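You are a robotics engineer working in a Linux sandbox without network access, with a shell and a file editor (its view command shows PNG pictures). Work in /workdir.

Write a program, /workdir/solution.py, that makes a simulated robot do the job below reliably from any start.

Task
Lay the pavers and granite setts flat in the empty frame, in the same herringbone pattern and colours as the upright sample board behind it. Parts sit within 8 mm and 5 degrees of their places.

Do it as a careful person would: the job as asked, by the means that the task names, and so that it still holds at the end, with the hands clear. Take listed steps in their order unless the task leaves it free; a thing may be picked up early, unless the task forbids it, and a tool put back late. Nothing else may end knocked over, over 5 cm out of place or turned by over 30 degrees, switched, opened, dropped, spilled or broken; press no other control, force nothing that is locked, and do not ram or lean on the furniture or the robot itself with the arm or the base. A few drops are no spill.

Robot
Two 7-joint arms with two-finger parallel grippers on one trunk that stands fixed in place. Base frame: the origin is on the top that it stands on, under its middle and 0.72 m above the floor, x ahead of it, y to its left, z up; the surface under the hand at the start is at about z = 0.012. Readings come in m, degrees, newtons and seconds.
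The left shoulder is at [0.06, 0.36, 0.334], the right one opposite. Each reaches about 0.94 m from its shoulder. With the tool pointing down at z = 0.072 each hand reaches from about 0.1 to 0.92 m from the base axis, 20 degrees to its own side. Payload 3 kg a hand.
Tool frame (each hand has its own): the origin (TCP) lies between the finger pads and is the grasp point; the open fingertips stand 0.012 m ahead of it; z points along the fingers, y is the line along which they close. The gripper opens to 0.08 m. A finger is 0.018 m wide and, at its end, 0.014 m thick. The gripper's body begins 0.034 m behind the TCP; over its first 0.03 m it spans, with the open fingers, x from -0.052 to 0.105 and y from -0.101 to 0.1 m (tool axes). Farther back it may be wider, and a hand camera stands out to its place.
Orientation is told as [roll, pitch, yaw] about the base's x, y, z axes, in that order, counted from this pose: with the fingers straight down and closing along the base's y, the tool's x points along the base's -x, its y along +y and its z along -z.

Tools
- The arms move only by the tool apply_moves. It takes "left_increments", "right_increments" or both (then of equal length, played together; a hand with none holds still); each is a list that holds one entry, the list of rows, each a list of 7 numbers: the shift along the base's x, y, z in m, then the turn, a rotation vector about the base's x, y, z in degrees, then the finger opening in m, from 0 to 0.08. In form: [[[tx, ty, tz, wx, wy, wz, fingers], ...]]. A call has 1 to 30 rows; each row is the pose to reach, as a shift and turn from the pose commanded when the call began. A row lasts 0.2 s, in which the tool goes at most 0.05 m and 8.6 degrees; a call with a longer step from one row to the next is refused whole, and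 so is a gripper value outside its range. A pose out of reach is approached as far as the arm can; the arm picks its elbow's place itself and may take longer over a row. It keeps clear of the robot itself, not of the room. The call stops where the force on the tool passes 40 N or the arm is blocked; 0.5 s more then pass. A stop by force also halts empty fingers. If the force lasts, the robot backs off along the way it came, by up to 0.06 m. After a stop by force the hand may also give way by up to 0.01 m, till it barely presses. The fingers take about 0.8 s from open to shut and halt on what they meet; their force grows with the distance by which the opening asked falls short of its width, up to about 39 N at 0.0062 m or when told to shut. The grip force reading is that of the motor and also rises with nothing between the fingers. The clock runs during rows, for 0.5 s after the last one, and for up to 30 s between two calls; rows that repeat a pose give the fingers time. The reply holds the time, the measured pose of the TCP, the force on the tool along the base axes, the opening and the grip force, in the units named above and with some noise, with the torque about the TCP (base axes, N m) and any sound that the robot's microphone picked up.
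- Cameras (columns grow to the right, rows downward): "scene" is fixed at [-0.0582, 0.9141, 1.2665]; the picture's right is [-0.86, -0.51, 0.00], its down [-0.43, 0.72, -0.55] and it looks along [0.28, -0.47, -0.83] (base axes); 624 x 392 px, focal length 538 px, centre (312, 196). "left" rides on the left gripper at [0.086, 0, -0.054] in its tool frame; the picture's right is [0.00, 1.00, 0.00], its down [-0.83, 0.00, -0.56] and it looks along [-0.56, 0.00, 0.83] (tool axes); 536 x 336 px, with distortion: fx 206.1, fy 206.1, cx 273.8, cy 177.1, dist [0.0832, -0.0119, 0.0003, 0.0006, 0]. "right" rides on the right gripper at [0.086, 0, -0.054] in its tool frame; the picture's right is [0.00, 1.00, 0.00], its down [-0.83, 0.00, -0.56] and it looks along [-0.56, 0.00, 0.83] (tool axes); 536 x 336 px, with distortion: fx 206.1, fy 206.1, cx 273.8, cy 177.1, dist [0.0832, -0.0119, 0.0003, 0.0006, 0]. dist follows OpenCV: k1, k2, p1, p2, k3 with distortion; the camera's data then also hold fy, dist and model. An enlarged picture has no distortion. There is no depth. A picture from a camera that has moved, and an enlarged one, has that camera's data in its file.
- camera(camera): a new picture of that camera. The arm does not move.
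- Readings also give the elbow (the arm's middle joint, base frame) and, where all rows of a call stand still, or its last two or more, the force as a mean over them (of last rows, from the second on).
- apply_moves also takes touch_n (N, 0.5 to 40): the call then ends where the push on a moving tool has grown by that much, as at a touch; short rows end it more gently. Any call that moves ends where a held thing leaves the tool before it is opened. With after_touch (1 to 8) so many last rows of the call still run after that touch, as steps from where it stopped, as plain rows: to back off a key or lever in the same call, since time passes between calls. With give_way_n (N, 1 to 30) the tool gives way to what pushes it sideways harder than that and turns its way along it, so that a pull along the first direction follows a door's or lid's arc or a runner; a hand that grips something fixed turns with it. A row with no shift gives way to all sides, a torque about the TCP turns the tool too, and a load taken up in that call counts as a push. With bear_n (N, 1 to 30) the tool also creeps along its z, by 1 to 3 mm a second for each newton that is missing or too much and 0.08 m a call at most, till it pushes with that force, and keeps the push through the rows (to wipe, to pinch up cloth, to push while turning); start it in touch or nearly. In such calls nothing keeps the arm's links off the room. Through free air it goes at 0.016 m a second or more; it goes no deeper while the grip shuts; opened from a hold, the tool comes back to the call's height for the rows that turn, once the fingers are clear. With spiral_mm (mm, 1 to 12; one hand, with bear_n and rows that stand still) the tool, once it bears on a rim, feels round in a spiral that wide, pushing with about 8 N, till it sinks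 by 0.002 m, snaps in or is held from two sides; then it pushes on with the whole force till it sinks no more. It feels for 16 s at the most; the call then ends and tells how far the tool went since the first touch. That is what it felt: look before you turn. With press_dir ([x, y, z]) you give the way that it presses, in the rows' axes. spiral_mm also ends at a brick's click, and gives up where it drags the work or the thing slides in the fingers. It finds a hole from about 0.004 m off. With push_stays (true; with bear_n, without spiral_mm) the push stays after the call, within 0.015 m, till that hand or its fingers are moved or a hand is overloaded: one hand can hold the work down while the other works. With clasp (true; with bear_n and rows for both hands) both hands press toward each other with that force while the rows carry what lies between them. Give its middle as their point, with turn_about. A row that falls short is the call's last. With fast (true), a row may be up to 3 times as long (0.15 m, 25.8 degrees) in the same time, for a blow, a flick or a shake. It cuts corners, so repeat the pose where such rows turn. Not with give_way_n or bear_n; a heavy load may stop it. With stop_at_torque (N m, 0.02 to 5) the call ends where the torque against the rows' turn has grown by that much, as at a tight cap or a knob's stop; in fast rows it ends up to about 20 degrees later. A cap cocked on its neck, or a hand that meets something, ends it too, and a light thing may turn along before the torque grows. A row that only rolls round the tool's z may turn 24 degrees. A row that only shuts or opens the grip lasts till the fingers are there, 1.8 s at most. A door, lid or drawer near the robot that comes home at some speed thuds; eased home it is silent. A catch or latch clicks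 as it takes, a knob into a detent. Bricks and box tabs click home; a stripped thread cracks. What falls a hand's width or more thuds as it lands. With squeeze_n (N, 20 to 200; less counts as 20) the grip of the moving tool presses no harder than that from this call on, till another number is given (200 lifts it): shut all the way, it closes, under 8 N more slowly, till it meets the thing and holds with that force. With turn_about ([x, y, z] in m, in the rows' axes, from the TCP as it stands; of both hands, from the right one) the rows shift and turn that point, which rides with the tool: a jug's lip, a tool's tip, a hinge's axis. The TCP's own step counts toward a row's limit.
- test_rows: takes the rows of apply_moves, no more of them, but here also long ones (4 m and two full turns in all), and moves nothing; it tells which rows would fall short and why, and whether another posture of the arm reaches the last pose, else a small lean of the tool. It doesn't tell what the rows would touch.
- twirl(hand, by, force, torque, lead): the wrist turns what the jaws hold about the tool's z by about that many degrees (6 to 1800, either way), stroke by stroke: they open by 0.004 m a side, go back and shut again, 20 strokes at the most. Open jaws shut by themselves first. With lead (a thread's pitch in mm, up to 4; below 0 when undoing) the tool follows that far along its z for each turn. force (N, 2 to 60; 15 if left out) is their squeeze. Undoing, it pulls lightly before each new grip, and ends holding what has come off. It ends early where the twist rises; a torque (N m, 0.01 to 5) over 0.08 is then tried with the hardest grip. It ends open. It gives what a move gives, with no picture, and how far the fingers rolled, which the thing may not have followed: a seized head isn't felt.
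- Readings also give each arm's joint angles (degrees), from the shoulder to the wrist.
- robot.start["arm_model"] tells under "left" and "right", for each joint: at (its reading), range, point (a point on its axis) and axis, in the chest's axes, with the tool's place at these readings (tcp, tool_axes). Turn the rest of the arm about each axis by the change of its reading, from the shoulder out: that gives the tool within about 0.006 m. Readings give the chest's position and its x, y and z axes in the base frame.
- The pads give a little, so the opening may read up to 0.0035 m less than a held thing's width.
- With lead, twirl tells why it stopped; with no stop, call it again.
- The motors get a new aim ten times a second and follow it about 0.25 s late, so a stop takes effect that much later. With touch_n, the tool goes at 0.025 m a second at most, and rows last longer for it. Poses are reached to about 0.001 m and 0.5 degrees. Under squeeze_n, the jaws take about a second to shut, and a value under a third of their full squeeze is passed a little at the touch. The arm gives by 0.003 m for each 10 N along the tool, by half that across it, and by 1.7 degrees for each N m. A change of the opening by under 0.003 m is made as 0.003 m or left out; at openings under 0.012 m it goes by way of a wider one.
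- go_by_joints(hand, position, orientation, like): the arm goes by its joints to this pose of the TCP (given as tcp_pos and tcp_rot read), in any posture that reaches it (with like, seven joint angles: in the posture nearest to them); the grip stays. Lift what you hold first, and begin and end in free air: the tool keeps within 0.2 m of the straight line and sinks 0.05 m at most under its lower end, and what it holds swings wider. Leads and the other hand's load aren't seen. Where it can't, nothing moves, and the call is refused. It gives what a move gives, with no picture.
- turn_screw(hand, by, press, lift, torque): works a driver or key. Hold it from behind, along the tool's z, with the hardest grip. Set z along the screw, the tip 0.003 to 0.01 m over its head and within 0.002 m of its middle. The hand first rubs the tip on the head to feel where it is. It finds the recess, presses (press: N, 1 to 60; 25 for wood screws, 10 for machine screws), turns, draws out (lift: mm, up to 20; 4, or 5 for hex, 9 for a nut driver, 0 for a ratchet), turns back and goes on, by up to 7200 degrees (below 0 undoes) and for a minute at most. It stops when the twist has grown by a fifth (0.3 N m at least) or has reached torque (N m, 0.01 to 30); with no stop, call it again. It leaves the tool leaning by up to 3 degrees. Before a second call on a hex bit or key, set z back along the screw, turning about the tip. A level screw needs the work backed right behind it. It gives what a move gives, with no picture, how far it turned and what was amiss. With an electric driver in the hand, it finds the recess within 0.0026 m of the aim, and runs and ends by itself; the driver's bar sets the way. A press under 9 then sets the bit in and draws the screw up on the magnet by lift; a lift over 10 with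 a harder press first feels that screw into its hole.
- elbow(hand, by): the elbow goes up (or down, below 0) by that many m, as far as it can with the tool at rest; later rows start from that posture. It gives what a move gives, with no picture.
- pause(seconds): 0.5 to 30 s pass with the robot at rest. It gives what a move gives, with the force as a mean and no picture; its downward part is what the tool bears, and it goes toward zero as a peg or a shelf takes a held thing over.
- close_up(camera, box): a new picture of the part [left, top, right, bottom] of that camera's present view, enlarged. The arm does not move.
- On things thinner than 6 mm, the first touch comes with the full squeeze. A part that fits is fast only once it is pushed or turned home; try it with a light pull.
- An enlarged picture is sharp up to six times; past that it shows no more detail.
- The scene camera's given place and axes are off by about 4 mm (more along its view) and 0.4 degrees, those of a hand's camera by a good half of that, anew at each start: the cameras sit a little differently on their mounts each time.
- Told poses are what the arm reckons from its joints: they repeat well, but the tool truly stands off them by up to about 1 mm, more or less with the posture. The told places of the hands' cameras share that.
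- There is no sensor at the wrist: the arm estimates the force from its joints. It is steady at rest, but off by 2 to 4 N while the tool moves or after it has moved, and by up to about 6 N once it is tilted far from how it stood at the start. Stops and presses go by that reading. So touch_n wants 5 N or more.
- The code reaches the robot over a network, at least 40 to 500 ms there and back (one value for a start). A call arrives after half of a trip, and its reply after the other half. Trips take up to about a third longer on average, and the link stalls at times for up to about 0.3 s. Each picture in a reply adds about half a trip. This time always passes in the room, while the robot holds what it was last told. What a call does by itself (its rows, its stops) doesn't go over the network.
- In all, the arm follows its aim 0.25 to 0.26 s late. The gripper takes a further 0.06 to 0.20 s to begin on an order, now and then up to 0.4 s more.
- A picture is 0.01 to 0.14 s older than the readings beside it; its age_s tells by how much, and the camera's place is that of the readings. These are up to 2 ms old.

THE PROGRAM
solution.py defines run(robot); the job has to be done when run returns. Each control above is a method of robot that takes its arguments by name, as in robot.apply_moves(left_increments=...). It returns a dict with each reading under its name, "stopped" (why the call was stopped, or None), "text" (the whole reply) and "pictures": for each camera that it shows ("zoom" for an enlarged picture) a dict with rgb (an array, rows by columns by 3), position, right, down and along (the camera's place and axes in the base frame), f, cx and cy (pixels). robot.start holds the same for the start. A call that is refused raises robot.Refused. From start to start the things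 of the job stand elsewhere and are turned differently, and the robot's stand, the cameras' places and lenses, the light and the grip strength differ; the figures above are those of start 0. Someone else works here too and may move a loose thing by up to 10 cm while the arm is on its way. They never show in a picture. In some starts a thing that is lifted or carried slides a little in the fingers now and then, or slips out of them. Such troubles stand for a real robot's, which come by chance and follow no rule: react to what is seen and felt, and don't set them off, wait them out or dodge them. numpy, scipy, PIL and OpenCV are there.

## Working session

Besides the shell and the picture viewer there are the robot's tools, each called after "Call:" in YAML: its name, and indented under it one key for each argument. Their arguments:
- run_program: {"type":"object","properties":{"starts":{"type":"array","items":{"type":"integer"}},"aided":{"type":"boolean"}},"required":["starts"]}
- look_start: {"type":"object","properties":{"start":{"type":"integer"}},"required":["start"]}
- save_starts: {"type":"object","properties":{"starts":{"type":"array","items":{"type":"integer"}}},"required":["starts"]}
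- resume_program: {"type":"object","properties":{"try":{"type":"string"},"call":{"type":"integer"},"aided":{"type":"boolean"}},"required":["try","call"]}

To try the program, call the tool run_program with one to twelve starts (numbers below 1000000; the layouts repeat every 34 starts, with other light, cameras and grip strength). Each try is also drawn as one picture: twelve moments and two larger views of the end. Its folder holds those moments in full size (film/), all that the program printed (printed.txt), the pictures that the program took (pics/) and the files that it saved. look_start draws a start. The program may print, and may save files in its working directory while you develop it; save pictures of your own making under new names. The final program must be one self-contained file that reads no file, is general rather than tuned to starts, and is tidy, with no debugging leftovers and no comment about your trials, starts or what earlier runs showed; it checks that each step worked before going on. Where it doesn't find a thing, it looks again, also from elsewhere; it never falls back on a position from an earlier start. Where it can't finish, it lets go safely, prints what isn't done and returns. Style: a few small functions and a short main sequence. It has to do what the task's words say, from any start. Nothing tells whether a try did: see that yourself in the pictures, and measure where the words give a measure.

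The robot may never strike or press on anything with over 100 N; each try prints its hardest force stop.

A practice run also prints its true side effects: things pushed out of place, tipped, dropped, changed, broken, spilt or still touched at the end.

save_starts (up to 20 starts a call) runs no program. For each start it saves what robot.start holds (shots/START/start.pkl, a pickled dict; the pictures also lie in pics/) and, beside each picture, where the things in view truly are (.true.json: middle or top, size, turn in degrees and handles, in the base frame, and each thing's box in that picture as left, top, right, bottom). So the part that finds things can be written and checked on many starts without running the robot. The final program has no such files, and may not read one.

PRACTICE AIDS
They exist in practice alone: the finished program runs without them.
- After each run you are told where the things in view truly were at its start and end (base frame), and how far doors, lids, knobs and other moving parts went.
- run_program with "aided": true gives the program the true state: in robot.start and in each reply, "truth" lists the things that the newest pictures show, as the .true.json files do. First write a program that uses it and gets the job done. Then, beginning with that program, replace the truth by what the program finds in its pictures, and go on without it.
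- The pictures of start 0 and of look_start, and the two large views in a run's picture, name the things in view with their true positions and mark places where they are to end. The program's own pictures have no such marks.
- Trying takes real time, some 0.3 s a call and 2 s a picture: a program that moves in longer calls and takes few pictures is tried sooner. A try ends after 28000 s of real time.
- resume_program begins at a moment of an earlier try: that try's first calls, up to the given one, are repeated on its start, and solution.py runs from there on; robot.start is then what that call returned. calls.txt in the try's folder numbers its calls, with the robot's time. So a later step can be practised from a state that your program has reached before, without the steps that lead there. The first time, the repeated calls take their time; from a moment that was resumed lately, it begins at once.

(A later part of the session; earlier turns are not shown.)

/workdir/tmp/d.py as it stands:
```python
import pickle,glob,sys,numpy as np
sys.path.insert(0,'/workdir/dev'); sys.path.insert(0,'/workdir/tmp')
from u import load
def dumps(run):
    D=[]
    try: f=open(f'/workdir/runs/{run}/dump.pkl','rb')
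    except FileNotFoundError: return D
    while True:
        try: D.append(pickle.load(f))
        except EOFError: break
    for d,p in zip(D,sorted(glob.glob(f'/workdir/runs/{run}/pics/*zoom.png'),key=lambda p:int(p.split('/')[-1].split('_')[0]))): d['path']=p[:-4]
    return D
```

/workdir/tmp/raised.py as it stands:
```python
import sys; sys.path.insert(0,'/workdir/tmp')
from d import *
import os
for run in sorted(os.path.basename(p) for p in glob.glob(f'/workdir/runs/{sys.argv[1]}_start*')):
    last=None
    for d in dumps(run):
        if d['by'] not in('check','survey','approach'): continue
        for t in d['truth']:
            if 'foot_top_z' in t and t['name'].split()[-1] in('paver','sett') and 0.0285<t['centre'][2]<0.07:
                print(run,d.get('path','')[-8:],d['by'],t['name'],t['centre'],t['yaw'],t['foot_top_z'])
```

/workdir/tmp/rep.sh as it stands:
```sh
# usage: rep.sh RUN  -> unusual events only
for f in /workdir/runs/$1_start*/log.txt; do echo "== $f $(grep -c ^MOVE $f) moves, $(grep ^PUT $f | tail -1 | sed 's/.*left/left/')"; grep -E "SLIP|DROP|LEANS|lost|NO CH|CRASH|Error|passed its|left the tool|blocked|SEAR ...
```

Call:
run_program:
  starts: [215,249,274,301,353,60]
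  aided: true

```text
start 215: the program ran to its end; ended at 844 s after 440 calls; force stops 0; side effects: none; picture: runs/045_start215/film.png
truly, at the start (base frame, m): granite sett middle [0.235, 0.092, 0.015], turned -101.0 degrees; beige paver middle [0.558, -0.405, 0.015], turned -18.0 degrees; beige paver middle [0.543, -0.189, 0.015], turned 0.0 degrees; granite sett middle [0.265, -0.009, 0.015], turned 50.0 degrees; red paver middle [0.43, 0.399, 0.015], turned 0.0 degrees; red paver middle [0.549, 0.491, 0.015], turned -1.0 degrees; red paver middle [0.411, 0.308, 0.015], turned 32.0 degrees; red paver middle [0.348, -0.192, 0.015], turned 0.0 degrees; granite sett middle [0.272, 0.17, 0.015], turned -113.0 degrees; beige paver middle [0.286, 0.453, 0.015], turned -53.0 degrees; beige paver middle [0.625, 0.334, 0.015], turned -33.0 degrees; beige paver middle [0.596, -0.282, 0.015], turned 12.0 degrees; granite sett middle [0.274, -0.109, 0.015], turned -12.0 degrees; granite sett middle [0.182, 0.189, 0.015], turned -85.0 degrees; red paver middle [0.411, -0.414, 0.015], turned -24.0 degrees; red paver middle [0.39, -0.307, 0.015], turned -3.0 degrees
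truly, at the end (base frame, m): granite sett middle [0.503, 0.102, 0.027], turned 180.0 degrees; beige paver middle [0.478, 0.153, 0.027], turned 0.0 degrees; beige paver middle [0.426, -0.001, 0.027], turned 0.0 degrees; granite sett middle [0.35, -0.105, 0.027], turned 90.0 degrees; red paver middle [0.349, 0.179, 0.027], turned -91.0 degrees; red paver middle [0.503, 0.025, 0.027], turned -90.0 degrees; red paver middle [0.401, -0.079, 0.027], turned 91.0 degrees; red paver middle [0.35, -0.027, 0.027], turned -90.0 degrees; granite sett middle [0.453, -0.104, 0.027], turned -91.0 degrees; beige paver middle [0.478, -0.052, 0.027], turned 180.0 degrees; beige paver middle [0.427, 0.204, 0.027], turned 0.0 degrees; beige paver middle [0.375, 0.049, 0.027], turned 0.0 degrees; granite sett middle [0.349, 0.102, 0.027], turned 0.0 degrees; granite sett middle [0.503, -0.104, 0.027], turned -90.0 degrees; red paver middle [0.453, 0.076, 0.027], turned 90.0 degrees; red paver middle [0.401, 0.127, 0.027], turned 90.0 degrees
All parts are laid.

start 249: the program ran to its end; ended at 893 s after 439 calls; force stops 0; side effects: none; picture: runs/045_start249/film.png
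truly, at the start (base frame, m): granite sett middle [0.235, 0.092, 0.015], turned -101.0 degrees; beige paver middle [0.558, -0.405, 0.015], turned -18.0 degrees; beige paver middle [0.543, -0.189, 0.015], turned 0.0 degrees; granite sett middle [0.265, -0.009, 0.015], turned 50.0 degrees; red paver middle [0.43, 0.399, 0.015], turned 0.0 degrees; red paver middle [0.549, 0.491, 0.015], turned -1.0 degrees; red paver middle [0.411, 0.308, 0.015], turned 32.0 degrees; red paver middle [0.348, -0.192, 0.015], turned 0.0 degrees; granite sett middle [0.272, 0.17, 0.015], turned -113.0 degrees; beige paver middle [0.286, 0.453, 0.015], turned -53.0 degrees; beige paver middle [0.625, 0.334, 0.015], turned -33.0 degrees; beige paver middle [0.596, -0.282, 0.015], turned 12.0 degrees; granite sett middle [0.274, -0.109, 0.015], turned -12.0 degrees; granite sett middle [0.182, 0.189, 0.015], turned -85.0 degrees; red paver middle [0.411, -0.414, 0.015], turned -24.0 degrees; red paver middle [0.39, -0.307, 0.015], turned -3.0 degrees
truly, at the end (base frame, m): granite sett middle [0.502, 0.103, 0.027], turned -180.0 degrees; beige paver middle [0.477, 0.153, 0.027], turned 0.0 degrees; beige paver middle [0.427, -0.001, 0.027], turned 0.0 degrees; granite sett middle [0.349, -0.105, 0.027], turned 89.0 degrees; red paver middle [0.349, 0.179, 0.027], turned -90.0 degrees; red paver middle [0.504, 0.024, 0.027], turned -90.0 degrees; red paver middle [0.4, -0.079, 0.027], turned 90.0 degrees; red paver middle [0.35, -0.027, 0.027], turned -90.0 degrees; granite sett middle [0.503, -0.105, 0.027], turned -91.0 degrees; beige paver middle [0.477, -0.053, 0.027], turned 0.0 degrees; beige paver middle [0.427, 0.205, 0.027], turned 0.0 degrees; beige paver middle [0.375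, 0.05, 0.027], turned 0.0 degrees; granite sett middle [0.451, -0.103, 0.027], turned 0.0 degrees; granite sett middle [0.348, 0.101, 0.027], turned -90.0 degrees; red paver middle [0.452, 0.076, 0.027], turned 90.0 degrees; red paver middle [0.401, 0.128, 0.027], turned 90.0 degrees
All parts are laid.

start 274: the program ran to its end; ended at 813 s after 476 calls; force stops 0; side effects: none; picture: runs/045_start274/film.png
truly, at the start (base frame, m): granite sett middle [0.226, 0.186, 0.015], turned -93.0 degrees; beige paver middle [0.539, -0.306, 0.015], turned 39.0 degrees; beige paver middle [0.54, -0.124, 0.015], turned -10.0 degrees; granite sett middle [0.259, 0.106, 0.015], turned -76.0 degrees; red paver middle [0.39, 0.498, 0.015], turned 0.0 degrees; red paver middle [0.592, 0.567, 0.015], turned -55.0 degrees; red paver middle [0.389, 0.418, 0.015], turned -10.0 degrees; red paver middle [0.409, -0.099, 0.015], turned -33.0 degrees; granite sett middle [0.247, 0.283, 0.015], turned -75.0 degrees; beige paver middle [0.47, 0.6, 0.015], turned 161.0 degrees; beige paver middle [0.623, 0.388, 0.015], turned -8.0 degrees; beige paver middle [0.543, -0.207, 0.015], turned -1.0 degrees; granite sett middle [0.24, 0.018, 0.015], turned -75.0 degrees; granite sett middle [0.277, 0.446, 0.015], turned -155.0 degrees; red paver middle [0.362, -0.313, 0.015], turned -22.0 degrees; red paver middle [0.369, -0.209, 0.015], turned -18.0 degrees
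truly, at the end (base frame, m): granite sett middle [0.503, 0.201, 0.027], turned -180.0 degrees; beige paver middle [0.427, 0.305, 0.027], turned 1.0 degrees; beige paver middle [0.427, 0.099, 0.027], turned 0.0 degrees; granite sett middle [0.35, 0.201, 0.027], turned -90.0 degrees; red paver middle [0.402, 0.022, 0.027], turned -90.0 degrees; red paver middle [0.503, 0.125, 0.027], turned -90.0 degrees; red paver middle [0.35, 0.074, 0.027], turned -89.0 degrees; red paver middle [0.35, 0.279, 0.027], turned -89.0 degrees; granite sett middle [0.452, -0.003, 0.027], turned -180.0 degrees; beige paver middle [0.478, 0.253, 0.027], turned -180.0 degrees; beige paver middle [0.478, 0.048, 0.027], turned 0.0 degrees; beige paver middle [0.374, 0.151, 0.027], turned 0.0 degrees; granite sett middle [0.503, -0.004, 0.027], turned -90.0 degrees; granite sett middle [0.352, -0.003, 0.027], turned 0.0 degrees; red paver middle [0.402, 0.228, 0.027], turned -90.0 degrees; red paver middle [0.452, 0.176, 0.027], turned -90.0 degrees
All parts are laid.

start 301: the program ran to its end; ended at 697 s after 410 calls; force stops 0; side effects: none; picture: runs/045_start301/film.png
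truly, at the start (base frame, m): granite sett middle [0.271, 0.191, 0.015], turned -99.0 degrees; beige paver middle [0.594, -0.318, 0.015], turned -100.0 degrees; beige paver middle [0.566, -0.119, 0.015], turned -1.0 degrees; granite sett middle [0.25, 0.11, 0.015], turned -91.0 degrees; red paver middle [0.397, 0.504, 0.015], turned -8.0 degrees; red paver middle [0.601, 0.535, 0.015], turned -95.0 degrees; red paver middle [0.404, 0.411, 0.015], turned 8.0 degrees; red paver middle [0.396, -0.118, 0.015], turned -13.0 degrees; granite sett middle [0.235, 0.286, 0.015], turned -62.0 degrees; beige paver middle [0.416, 0.59, 0.015], turned -1.0 degrees; beige paver middle [0.631, 0.412, 0.015], turned -24.0 degrees; beige paver middle [0.565, -0.203, 0.015], turned -5.0 degrees; granite sett middle [0.258, 0.033, 0.015], turned -9.0 degrees; granite sett middle [0.249, 0.45, 0.015], turned -48.0 degrees; red paver middle [0.448, -0.333, 0.015], turned 5.0 degrees; red paver middle [0.383, -0.236, 0.015], turned -173.0 degrees
truly, at the end (base frame, m): granite sett middle [0.45, -0.003, 0.027], turned -90.0 degrees; beige paver middle [0.426, 0.305, 0.027], turned 180.0 degrees; beige paver middle [0.374, 0.151, 0.027], turned 0.0 degrees; granite sett middle [0.346, 0.202, 0.027], turned -180.0 degrees; red paver middle [0.4, 0.023, 0.027], turned -90.0 degrees; red paver middle [0.503, 0.125, 0.027], turned -90.0 degrees; red paver middle [0.349, 0.072, 0.027], turned -90.0 degrees; red paver middle [0.451, 0.176, 0.027], turned -90.0 degrees; granite sett middle [0.502, 0.202, 0.027], turned 180.0 degrees; beige paver middle [0.476, 0.048, 0.027], turned 0.0 degrees; beige paver middle [0.427, 0.1, 0.027], turned 0.0 degrees; beige paver middle [0.477, 0.254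, 0.027], turned 0.0 degrees; granite sett middle [0.504, -0.007, 0.027], turned 0.0 degrees; granite sett middle [0.35, -0.005, 0.027], turned 91.0 degrees; red paver middle [0.4, 0.229, 0.027], turned 90.0 degrees; red paver middle [0.349, 0.279, 0.027], turned -90.0 degrees
All parts are laid.

start 353: the program ran to its end; ended at 1020 s after 554 calls; force stops 0; side effects: none; picture: runs/045_start353/film.png
truly, at the start (base frame, m): granite sett middle [0.255, 0.089, 0.015], turned -86.0 degrees; beige paver middle [0.541, -0.409, 0.015], turned -32.0 degrees; beige paver middle [0.6, -0.189, 0.015], turned -55.0 degrees; granite sett middle [0.257, 0.013, 0.015], turned -84.0 degrees; red paver middle [0.391, 0.404, 0.015], turned -3.0 degrees; red paver middle [0.658, 0.472, 0.015], turned 24.0 degrees; red paver middle [0.435, 0.314, 0.015], turned 3.0 degrees; red paver middle [0.386, -0.217, 0.015], turned 2.0 degrees; granite sett middle [0.193, 0.169, 0.015], turned -107.0 degrees; beige paver middle [0.337, 0.507, 0.015], turned -2.0 degrees; beige paver middle [0.602, 0.289, 0.015], turned -133.0 degrees; beige paver middle [0.593, -0.306, 0.015], turned -3.0 degrees; granite sett middle [0.18, -0.023, 0.015], turned -74.0 degrees; granite sett middle [0.316, 0.273, 0.015], turned -81.0 degrees; red paver middle [0.411, -0.382, 0.015], turned -10.0 degrees; red paver middle [0.384, -0.297, 0.015], turned 0.0 degrees
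truly, at the end (base frame, m): granite sett middle [0.501, -0.102, 0.027], turned -180.0 degrees; beige paver middle [0.426, 0.205, 0.027], turned -180.0 degrees; beige paver middle [0.477, -0.051, 0.027], turned -180.0 degrees; granite sett middle [0.451, -0.103, 0.027], turned -90.0 degrees; red paver middle [0.401, 0.128, 0.027], turned -89.0 degrees; red paver middle [0.504, 0.027, 0.027], turned -90.0 degrees; red paver middle [0.453, 0.076, 0.027], turned -90.0 degrees; red paver middle [0.349, 0.18, 0.027], turned 91.0 degrees; granite sett middle [0.503, 0.206, 0.027], turned -180.0 degrees; beige paver middle [0.376, 0.051, 0.027], turned 0.0 degrees; beige paver middle [0.427, -0.001, 0.027], turned 1.0 degrees; beige paver middle [0.478, 0.154, 0.027], turned 0.0 degrees; granite sett middle [0.504, 0.104, 0.027], turned -90.0 degrees; granite sett middle [0.347, -0.106, 0.027], turned -179.0 degrees; red paver middle [0.4, -0.08, 0.027], turned 90.0 degrees; red paver middle [0.348, -0.027, 0.027], turned 90.0 degrees
All parts are laid.

start 60: the program ran to its end; ended at 843 s after 542 calls; force stops 0; side effects: none; picture: runs/045_start60/film.png
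truly, at the start (base frame, m): granite sett middle [0.258, 0.09, 0.015], turned -94.0 degrees; beige paver middle [0.58, -0.407, 0.015], turned 11.0 degrees; beige paver middle [0.571, -0.212, 0.015], turned 23.0 degrees; granite sett middle [0.254, 0.001, 0.015], turned -106.0 degrees; red paver middle [0.381, 0.434, 0.015], turned 11.0 degrees; red paver middle [0.504, 0.518, 0.015], turned 101.0 degrees; red paver middle [0.394, 0.322, 0.015], turned 5.0 degrees; red paver middle [0.422, -0.194, 0.015], turned 1.0 degrees; granite sett middle [0.18, 0.139, 0.015], turned -70.0 degrees; beige paver middle [0.294, 0.54, 0.015], turned -176.0 degrees; beige paver middle [0.651, 0.283, 0.015], turned 5.0 degrees; beige paver middle [0.577, -0.316, 0.015], turned -4.0 degrees; granite sett middle [0.177, 0.027, 0.015], turned -176.0 degrees; granite sett middle [0.143, 0.219, 0.015], turned 14.0 degrees; red paver middle [0.399, -0.432, 0.015], turned 162.0 degrees; red paver middle [0.413, -0.319, 0.015], turned -10.0 degrees
truly, at the end (base frame, m): granite sett middle [0.347, 0.102, 0.027], turned -179.0 degrees; beige paver middle [0.477, 0.153, 0.027], turned 0.0 degrees; beige paver middle [0.426, 0.205, 0.027], turned 0.0 degrees; granite sett middle [0.503, -0.104, 0.027], turned -91.0 degrees; red paver middle [0.401, 0.128, 0.027], turned -91.0 degrees; red paver middle [0.503, 0.025, 0.027], turned 90.0 degrees; red paver middle [0.348, 0.18, 0.027], turned 92.0 degrees; red paver middle [0.346, -0.026, 0.027], turned 90.0 degrees; granite sett middle [0.502, 0.205, 0.027], turned 180.0 degrees; beige paver middle [0.426, -0.001, 0.027], turned 179.0 degrees; beige paver middle [0.476, -0.052, 0.027], turned 0.0 degrees; beige paver middle [0.376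, 0.051, 0.027], turned 0.0 degrees; granite sett middle [0.452, -0.104, 0.027], turned 178.0 degrees; granite sett middle [0.347, -0.104, 0.027], turned -88.0 degrees; red paver middle [0.401, -0.078, 0.027], turned 90.0 degrees; red paver middle [0.452, 0.076, 0.027], turned 90.0 degrees
All parts are laid.
```

```bash
cd /workdir && bash tmp/rep.sh 045 160 14; python3 tmp/raised.py 045; python3 tmp/st.py 045 | cut -c1-170 | head -22; grep -h -B13 "^  held" runs/045_start*/log.txt | grep -E "^CHOOSE|^  held" | grep -A1 -E " 27 |-27 " | grep held | cut -c1-140
```

```text
== /workdir/runs/045_start215/log.txt 19 moves, left 0
MOVE nudges
  LEANS beige [0.3758 0.0523 0.034 0 7.889 -1.711] [0.66 0.78] TRUE [ 0.8  3.3  7.  -1.7] t0
NO CHOICE [('beige', [0.376, 0.052, 0.034, 0.0, 7.889, -1.711])] ['beige']
  LEANS beige [0.3751 0.0501 0.034 0 7.889 0.8408] [0.83 0.83 0.83] TRUE [0.1 1.1 7.  0.8] t0
  LEANS beige [0.3742 0.0469 0.034 0 7.889 0.9816] [0.78 0.79 0.78] TRUE [-0.8 -2.1  7.   1. ] t0
  LEANS beige [0.3747 0.0505 0.034 0 7.889 0.5782] [0.86 0.86 0.86] TRUE [-0.3  1.5  7.   0.6] t0
  LEANS beige [0.3741 0.0521 0.034 0 7.889 -0.8854] [0.83 0.84 0.83] TRUE [-0.9  3.1  7.  -0.9] t0
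MOVE nudges
== /workdir/runs/045_start249/log.txt 19 moves, left 0
MISSING [] []
MOVE nudges
== /workdir/runs/045_start274/log.txt 20 moves, left 0
  left to [0.4756 0.2533 0.0915 0 0 0.0262] 0 w 0.0056 [-0.1, 1.6, 0.3] STOP 6  the held thing left the tool; the commanded pose is now the  197.1
SLIPPED [0.472 0.47 0.0913 0.1 0 -11.8] 0.0056
MISSING [] []
MOVE shifts
  right to [0.2468 0.2829 0.0915 0 0 14.42] 0 w 0.0273 [-0.9, -0.3, -1.1] STOP 3  the held thing left the tool; the commanded pose is now the 631.0
SLIPPED [0.2472 0.2824 0.0921 0.2 -0.2 14.4] 0.0273
MISSING [] []
== /workdir/runs/045_start301/log.txt 17 moves, left 0
== /workdir/runs/045_start353/log.txt 24 moves, left 0
  left to [0.2501 -0.159 0.0915 0 0 18.77] 0 w 0.016 [-0.9, -1.8, 1.1] STOP 3  the held thing left the tool; the commanded pose is now the  253.7
SLIPPED [0.2496 -0.1582 0.0913 0 -0.1 18.6] 0.016
MISSING [] []
  right to [0.3156 0.2739 0.0915 0 0 98.36] 0 w 0.0175 [1.2, -0.1, -1.1] STOP 3  the held thing left the tool; the commanded pose is now the 488.8
SLIPPED [0.3164 0.2735 0.0917 0.1 -0.1 98.5] 0.0175
MISSING [] []
MOVE shifts
MOVE shifts
  right to [0.5 -0.0518 0.0915 0 30 0.1027] 0 w 0.0104 [-0.6, 0.0, -0.4] STOP 7  the held thing left the tool; the commanded pose is now the 709.0
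SLIPPED [0.4747 -0.1989 0.0912 0 30.1 -34] 0.0104
MISSING [] []
  left to [0.4492 -0.2256 0.0915 0 0 -44.86] 0 w 0.0263 [1.2, -1.1, 0.4] STOP 3  the held thing left the tool; the commanded pose is now the  758.4
SLIPPED [0.4493 -0.2256 0.0922 0.2 -0.1 -44.7] 0.0263
MISSING [] []
== /workdir/runs/045_start60/log.txt 23 moves, left 0
MOVE nudges
  left to [0.3935 0.3223 0.0915 0 0 4.757] 0 w 0.0144 [1.1, 1.4, 1.2] STOP 3  the held thing left the tool; the commanded pose is now the  337.9
SLIPPED [0.3928 0.3221 0.0912 0 0.1 5] 0.0144
MISSING [] []
  right to [0.3992 -0.432 0.0915 0 0 -18.66] 0 w 0.0 [1.6, -0.3, 0.7] STOP 3  the held thing left the tool; the commanded pose is now the 407.2
SLIPPED [0.3992 -0.4316 0.0918 0.1 0 -18.7] 0.0
MISSING [] []
  right to [0.1766 0.0267 0.0915 0 0 5.332] 0 w 0.0172 [1.7, 0.3, -0.6] STOP 3  the held thing left the tool; the commanded pose is now the 474.0
SLIPPED [0.1769 0.0264 0.0917 0 0 5.3] 0.0172
MISSING [] []
MOVE shifts
MOVE shifts
102
(6, 12) grey 6 mean [-0.4  0.3 -0.5] sd [0.4 0.9 0.5] max [1.  1.4 1.4] rise [1. 3. 4.]
(6, 8) grey 6 mean [-0.5 -0.2 -0.1] sd [1.5 1.5 2. ] max [2.8 2.5 4.6] rise [19. 20. 20.]
(6, 5) red 6 mean [-0.   1.   0.1] sd [1.1 1.4 0.2] max [1.5 3.4 0.3] rise [1. 3. 4.]
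(6, 0) grey 6 mean [ 0.2 -0.7 -0.2] sd [1.7 1.3 1.7] max [2.3 3.1 2.9] rise [14. 19. 20.]
(5, 10) beige 6 mean [ 0.1 -0.8 -0.5] sd [0.5 1.1 1.7] max [0.9 3.1 4.2] rise [19. 20. 20.]
(5, 2) beige 6 mean [ 0.  -1.   0.2] sd [0.8 2.3 2.2] max [1.3 6.2 4.9] rise [19. 20. 23.]
(4, 7) red 6 mean [-0.6 -0.2 -0.4] sd [0.5 1.2 0.7] max [1.3 1.8 1.8] rise [14. 19. 20.]
(4, 0) grey 6 mean [-1.3  0.1  0.1] sd [1.7 0.2 0.9] max [3.6 0.4 1.4] rise [16. 19. 20.]
(3, 12) beige 6 mean [-0.2 -0.4  0.2] sd [1.  0.7 0.3] max [1.7 1.2 0.6] rise [3. 3. 4.]
(3, 4) beige 6 mean [ 0.2 -0.8 -0.4] sd [0.5 0.9 1.5] max [0.9 1.8 2.8] rise [19. 19. 21.]
(2, 9) red 6 mean [0.1 1.  0.2] sd [0.6 1.2 0.4] max [1.3 2.  1. ] rise [14. 19. 20.]
(2, 1) red 6 mean [-0.2 -0.4  0.4] sd [0.7 1.2 0.5] max [1.1 1.8 1.1] rise [16. 20. 20.]
(1, 6) beige 6 mean [-0.2 -0.6 -0.5] sd [0.9 1.4 0.8] max [1.7 3.7 2.3] rise [13. 19. 20.]
(0, 11) red 6 mean [0.  0.5 0.2] sd [0.5 0.6 1.1] max [0.7 1.3 1.9] rise [16. 20. 20.]
(0, 8) grey 6 mean [-1.1 -1.5 -0.7] sd [1.1 1.7 1.6] max [2.5 4.2 3. ] rise [20. 20. 20.]
(0, 3) red 6 mean [-0.4  0.  -0. ] sd [1.3 1.9 0.7] max [3.  3.4 1.3] rise [19. 19. 20.]
(0, 0) grey 6 mean [-0.  -0.4  0.5] sd [1.1 1.3 1.3] max [1.6 2.2 2.3] rise [19. 20. 22.]
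045_start215 146 beige right (5, 10) [ 0.2 -3.1 -4.2] grip [  0.    0.  -10.5   0.    0.    0. ] low [[0.0, -6.0, 0.0195]] held [ 0.2 -0.   0.1 -0.   0.3 -0. ] 0
045_start249 316 grey right (0, 8) [-1.3 -2.9 -3. ] grip [  0.    0.  -10.5   0.    0.    0. ] low [[-6.0, -6.0, 0.02]] held [ 0.1  0.   0.6 -0.  -0.1  0. ] 0
045_start249 418 beige left (5, 2) [-0.2 -6.2  4.9] grip [ -16.     0.   -21.3    0.    30.  -180. ] low [[0.0, -7.0, 0.022000000000000002]] held [-0.8 -0.  -0.3 -0.   0.
045_start353 395 grey left (0, 8) [ 0.2 -4.2 -1.3] grip [   0.     0.   -10.5    0.     0.  -180. ] low [[-4.0, -6.0, 0.02]] held [-0.8 -0.   0.5 -0.  -0.3  0. ] 0
  held 0 [-0.3464 0 0.2327 0 0.0204 -0] TRUE [-0.2  0.2  0.5 -0.1] t0
```

```bash
cd /workdir && ls dev && grep -n "0.06 \*" -n dev/*.py && cat dev/p3_site.py
```

```text
build.py
p1_vision.py
p2_arm.py
p3_site.py
p4_steps.py
p5_main.py
t_drag.py
t_drag2.py
t_drag3.py
t_inject.py
t_inject2.py
t_rel.py
t_res.py
t_stuck.py
t_top.py
dev/p3_site.py:129:        best = np.argmax([score + 0.06 * (guess.flat() == part.flat()) for score, guess in zip(scores, guesses)])


# ---------------------------------------------------------------- what is known of the table

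def read_board(view, frame):
    """Finds the sample behind the frame. Gives its pose and the places in the frame, or None."""
    cells = lattice(np.arange(GRID[0]) - (GRID[0] - 1) / 2, np.arange(GRID[1]) - (GRID[1] - 1) / 2, [0]) * CELL
    patch = lattice(*[np.linspace(-0.0235, 0.0235, 7)] * 2, [0])

    def shares(pose):
        colours = view.sample(view.project(placed(pose, cells[:, None] + patch)))
        return np.array([looks_like(kind, colours).mean(1) for kind in SIZES])

    def joint(a, b):
        """How dark a line runs between two cells."""
        across = (b - a) / CELL
        ticks = lattice(np.linspace(-0.01, 0.01, 21), np.linspace(-0.015, 0.015, 9))
        strip = (a + b) / 2 + ticks @ [across, across[[1, 0, 2]]]
        light = view.sample(view.project(placed(board, strip)))[:, 0].reshape(21, 9).mean(1)
        return np.median(light) - light.min()

    near = np.arange(-0.04, 0.041, 0.004)
    board = max((compose(frame.pose, BOARD + at(*shift)) for shift in lattice(near, 2 * near)),
                key=lambda pose: shares(pose).max(0).sum())
    log("board", relative(frame.pose, board), np.sort(shares(board).max(0))[:6], np.sort(np.sort(shares(board), 0)[1])[-3:])  #D
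    if shares(board).max(0).min() < 0.4:
        return None
    kinds = np.array(list(SIZES))[shares(board).argmax(0)]
    places = [Box("grey", SIZES["grey"], at(*cell[:2], BED + THICK / 2)) for cell in cells[kinds == "grey"]]
    for kind in ("red", "beige"):
        odd = np.round((cells - cells[0]).sum(1) / CELL) % 2 == 1
        first, second = cells[(kinds == kind) & odd], cells[(kinds == kind) & ~odd]
        cost = np.array([[joint(a, b) if np.linalg.norm(a - b) < 1.1 * CELL else 100 for b in second] for a in first])
        if len(first) != len(second) or cost[linear_sum_assignment(cost)].sum() >= 100:
            return None
        for a, b in zip(first, second[linear_sum_assignment(cost)[1]]):
            pose = at(*(a + b)[:2] / 2, BED + THICK / 2, yaw=90 * np.isclose(a[0], b[0]))
            places.append(Box(kind, SIZES[kind], pose))
    log("".join(k[0] for k in kinds[::-1]))  #D
    return board, places


def offset(part, pose):
    """The part's pose in the axes of another pose, with its yaw taken the nearest way round."""
    off, period = relative(pose, part.pose), part.twins()[1]
    off[5] = (off[5] + period / 2) % period - period / 2
    return off


def clearance(points, boxes):
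    return min([box.distance(points).min() for box in boxes], default=1.0)


def apart(boxes, part):
    """The boxes that don't take up the same spot as the part."""
    return [box for box in boxes if box.distance(part.pose[:3]) > -0.005]


class Site:
    def __init__(self, frame, board, places):
        self.frame, self.places, self.parts, self.tried = frame, places, [], []
        SITE[:] = [self]  #D
        ledge = at(*relative(frame.pose, board)[:2] + [0.025, 0], 0.025)
        self.board = [Box("board", (0.29, 0.396, 0.05), compose(board, at(0.037, 0, -0.025))),
                      Box("board", (0.2, 0.4, 0.05), compose(frame.pose, ledge))]
        self.lugs = [Box("lug", (0.026, 0.024, 0.014), compose(frame.pose, at(y=side * (OPENING[1] / 2 + RIM + 0.01))))
                     for side in (-1, 1)]

    def obstacles(self, without=None):
        return self.board + self.lugs + self.frame.rims() + [part for part in self.parts if part is not without]

    def near(self, part):
        """What a hand at this part could run into."""
        table = Box("table", (3, 3, 0.1), at(z=-0.05))
        return [table] + [box for box in self.obstacles(part) if box.distance(part.pose[:3]) < 0.16]

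    def goal(self, place):
        """Where a part is put: a little toward the far left corner, to leave room for the last ones."""
        limit = (OPENING - np.ptp(place.points(), axis=0)[:2]) / 2 - RIM_GAP
        snug = np.clip(place.pose[:2] * SNUG + SNUG_SHIFT, -limit, limit)
        return compose(self.frame.pose, np.r_[snug, place.pose[2:]])

    def filler(self, place):
        """The part that sits in this place, if any."""
        pose = compose(self.frame.pose, place.pose)
        for part in self.parts:
            off = offset(part, pose)
            if part.kind == place.kind and np.linalg.norm(off[:3]) < 0.006 and abs(off[3:]).max() < 3.5:
                return part
        return None

    def empty(self):
        return [place for place in self.places if not self.filler(place)]

    def loose(self):
        laid = [self.filler(place) for place in self.places]
        return [part for part in self.parts if part not in laid]

    def missing(self):
        """The kind of each part that the pattern needs and that hasn't been found."""
        needed, found = (Counter(box.kind for box in boxes) for boxes in (self.places, self.parts))
        return list((needed - found).elements())

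    def due(self):
        """The empty places that have no other empty one on their far or left side."""
        def follows(place, other):
            touching = np.ptp(place.points(), axis=0)[:2] / 2 + np.ptp(other.points(), axis=0)[:2] / 2
            return (abs((other.pose - place.pose)[:2] - 0.006 * np.eye(2)) < touching).all(1).any()

        empty = self.empty()
        return [place for place in empty if not any(follows(place, other) for other in empty if other is not place)]

    def framed(self, point):
        return (abs(local(self.frame.pose, point)[:2]) < OPENING / 2).all()

    def restings(self, part):
        """The poses in which a part could rest about here: as it is, flat on the bed, or leaning on a rim."""
        step, flat = RIM_TOP - BED, at(*part.pose[:2], BED + THICK / 2, yaw=part.pose[5])
        if not self.framed(flat[:3]) or abs(part.pose - flat)[2] > 0.009:
            return [part.pose]
        leaning = [np.r_[UP * step / 2, np.cross(out, UP) * np.degrees(np.arcsin(step / (abs(out) @ part.size)))]
                   for out in SIDES if not self.framed(placed(flat, out * (part.size / 2 + 0.008)))]
        return [part.pose] * (not part.flat()) + [flat] + [compose(flat, pose) for pose in leaning]

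    def recheck(self, part, views, blockers):
        """Seeks a known part again in each of these poses, and gives the best match."""
        guesses = [part.moved(pose) for pose in self.restings(part)]
        scores = [seek(guess, views, FLAT, blockers) for guess in guesses]
        best = np.argmax([score + 0.06 * (guess.flat() == part.flat()) for score, guess in zip(scores, guesses)])
        part.pose = guesses[best].pose
        if len(guesses) > 1 and not part.flat(): log("  LEANS", part.kind, part.pose, np.round(scores, 2), true_error(part))  #D
        return scores[best]

    def observe(self, views, centre, reach):
        """Checks the known parts around centre against the pictures and adds those that are new in the last one."""
        def in_sight(part):
            seen = views[-1].sees(part.points()[1::2], apart(self.obstacles(), part)).mean() > 0.75
            return seen and abs(part.pose[:2] - centre[:2]).max() < reach

        known = [part for part in self.parts if in_sight(part)]
        fresh = [Box(kind, SIZES[kind], pose - at(z=THICK / 2)) for level in (0, BED)
                 for _, kind, pose in rectangles(views[-1], np.r_[centre[:2], level + THICK], reach, SIZES)
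                 if self.framed(pose[:3]) == (level == BED)]
        self.parts = [part for part in self.parts if part not in known]
        tall = [part for part in known if not part.flat()]
        scores = {part: self.recheck(part, views, self.obstacles() + apart(tall, part)) + 0.1 for part in known}
        scores |= {part: seek(part, views, FLAT, self.obstacles() + apart(tall, part))
                   for part in filter(in_sight, fresh)}
        for part in sorted(scores, key=scores.get, reverse=True):
            doubtful = self.framed(part.pose[:3]) and part.kind not in self.missing()  # bare bed can look like a paver
            if scores[part] > (0.66 if doubtful else 0.52) and clearance(part.points(share=0.7), self.obstacles()) > 0:
                self.parts.append(part)
                log("  kept" if part in known else "  new", part.kind, part.pose, round(scores[part], 2), true_error(part))  #D
            elif part in known: log("  lost", part.kind, part.pose, round(scores[part], 2), true_error(part))  #D

    def search(self, views, centre):
        """Looks around centre for missing parts that lean on something, lie on top of it or stand on edge."""
        for kind in set(self.missing()):
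            guesses = [Box(kind, np.take(SIZES[kind], axes), at(*centre[:2], 0.04)) for axes in ([0, 1, 2], [0, 2, 1])]
            scores = [seek(part, views, ANYHOW, self.near(part), 10000) for part in guesses]
            for part, score in zip(guesses, scores): log("  SEARCH", kind, part.size[2], part.pose, round(score, 2), true_error(part))  #D
            if max(scores) > 0.52:
                self.parts.append(guesses[np.argmax(scores)])
#D
#D
def true_error(part):  #D
    best = [(np.r_[(part.pose[:3] - t["centre"]) * 1e3, offset(part, at(yaw=t["yaw"]))[5]], t["tilt"]) for t in TRUTH if "tilt" in t and np.linalg.norm(np.array(t["centre"]) - part.pose[:3]) < 0.03]  #D
    return f"TRUE {np.round(best[0][0], 1)} t{best[0][1]}" if best else ""  #D
```

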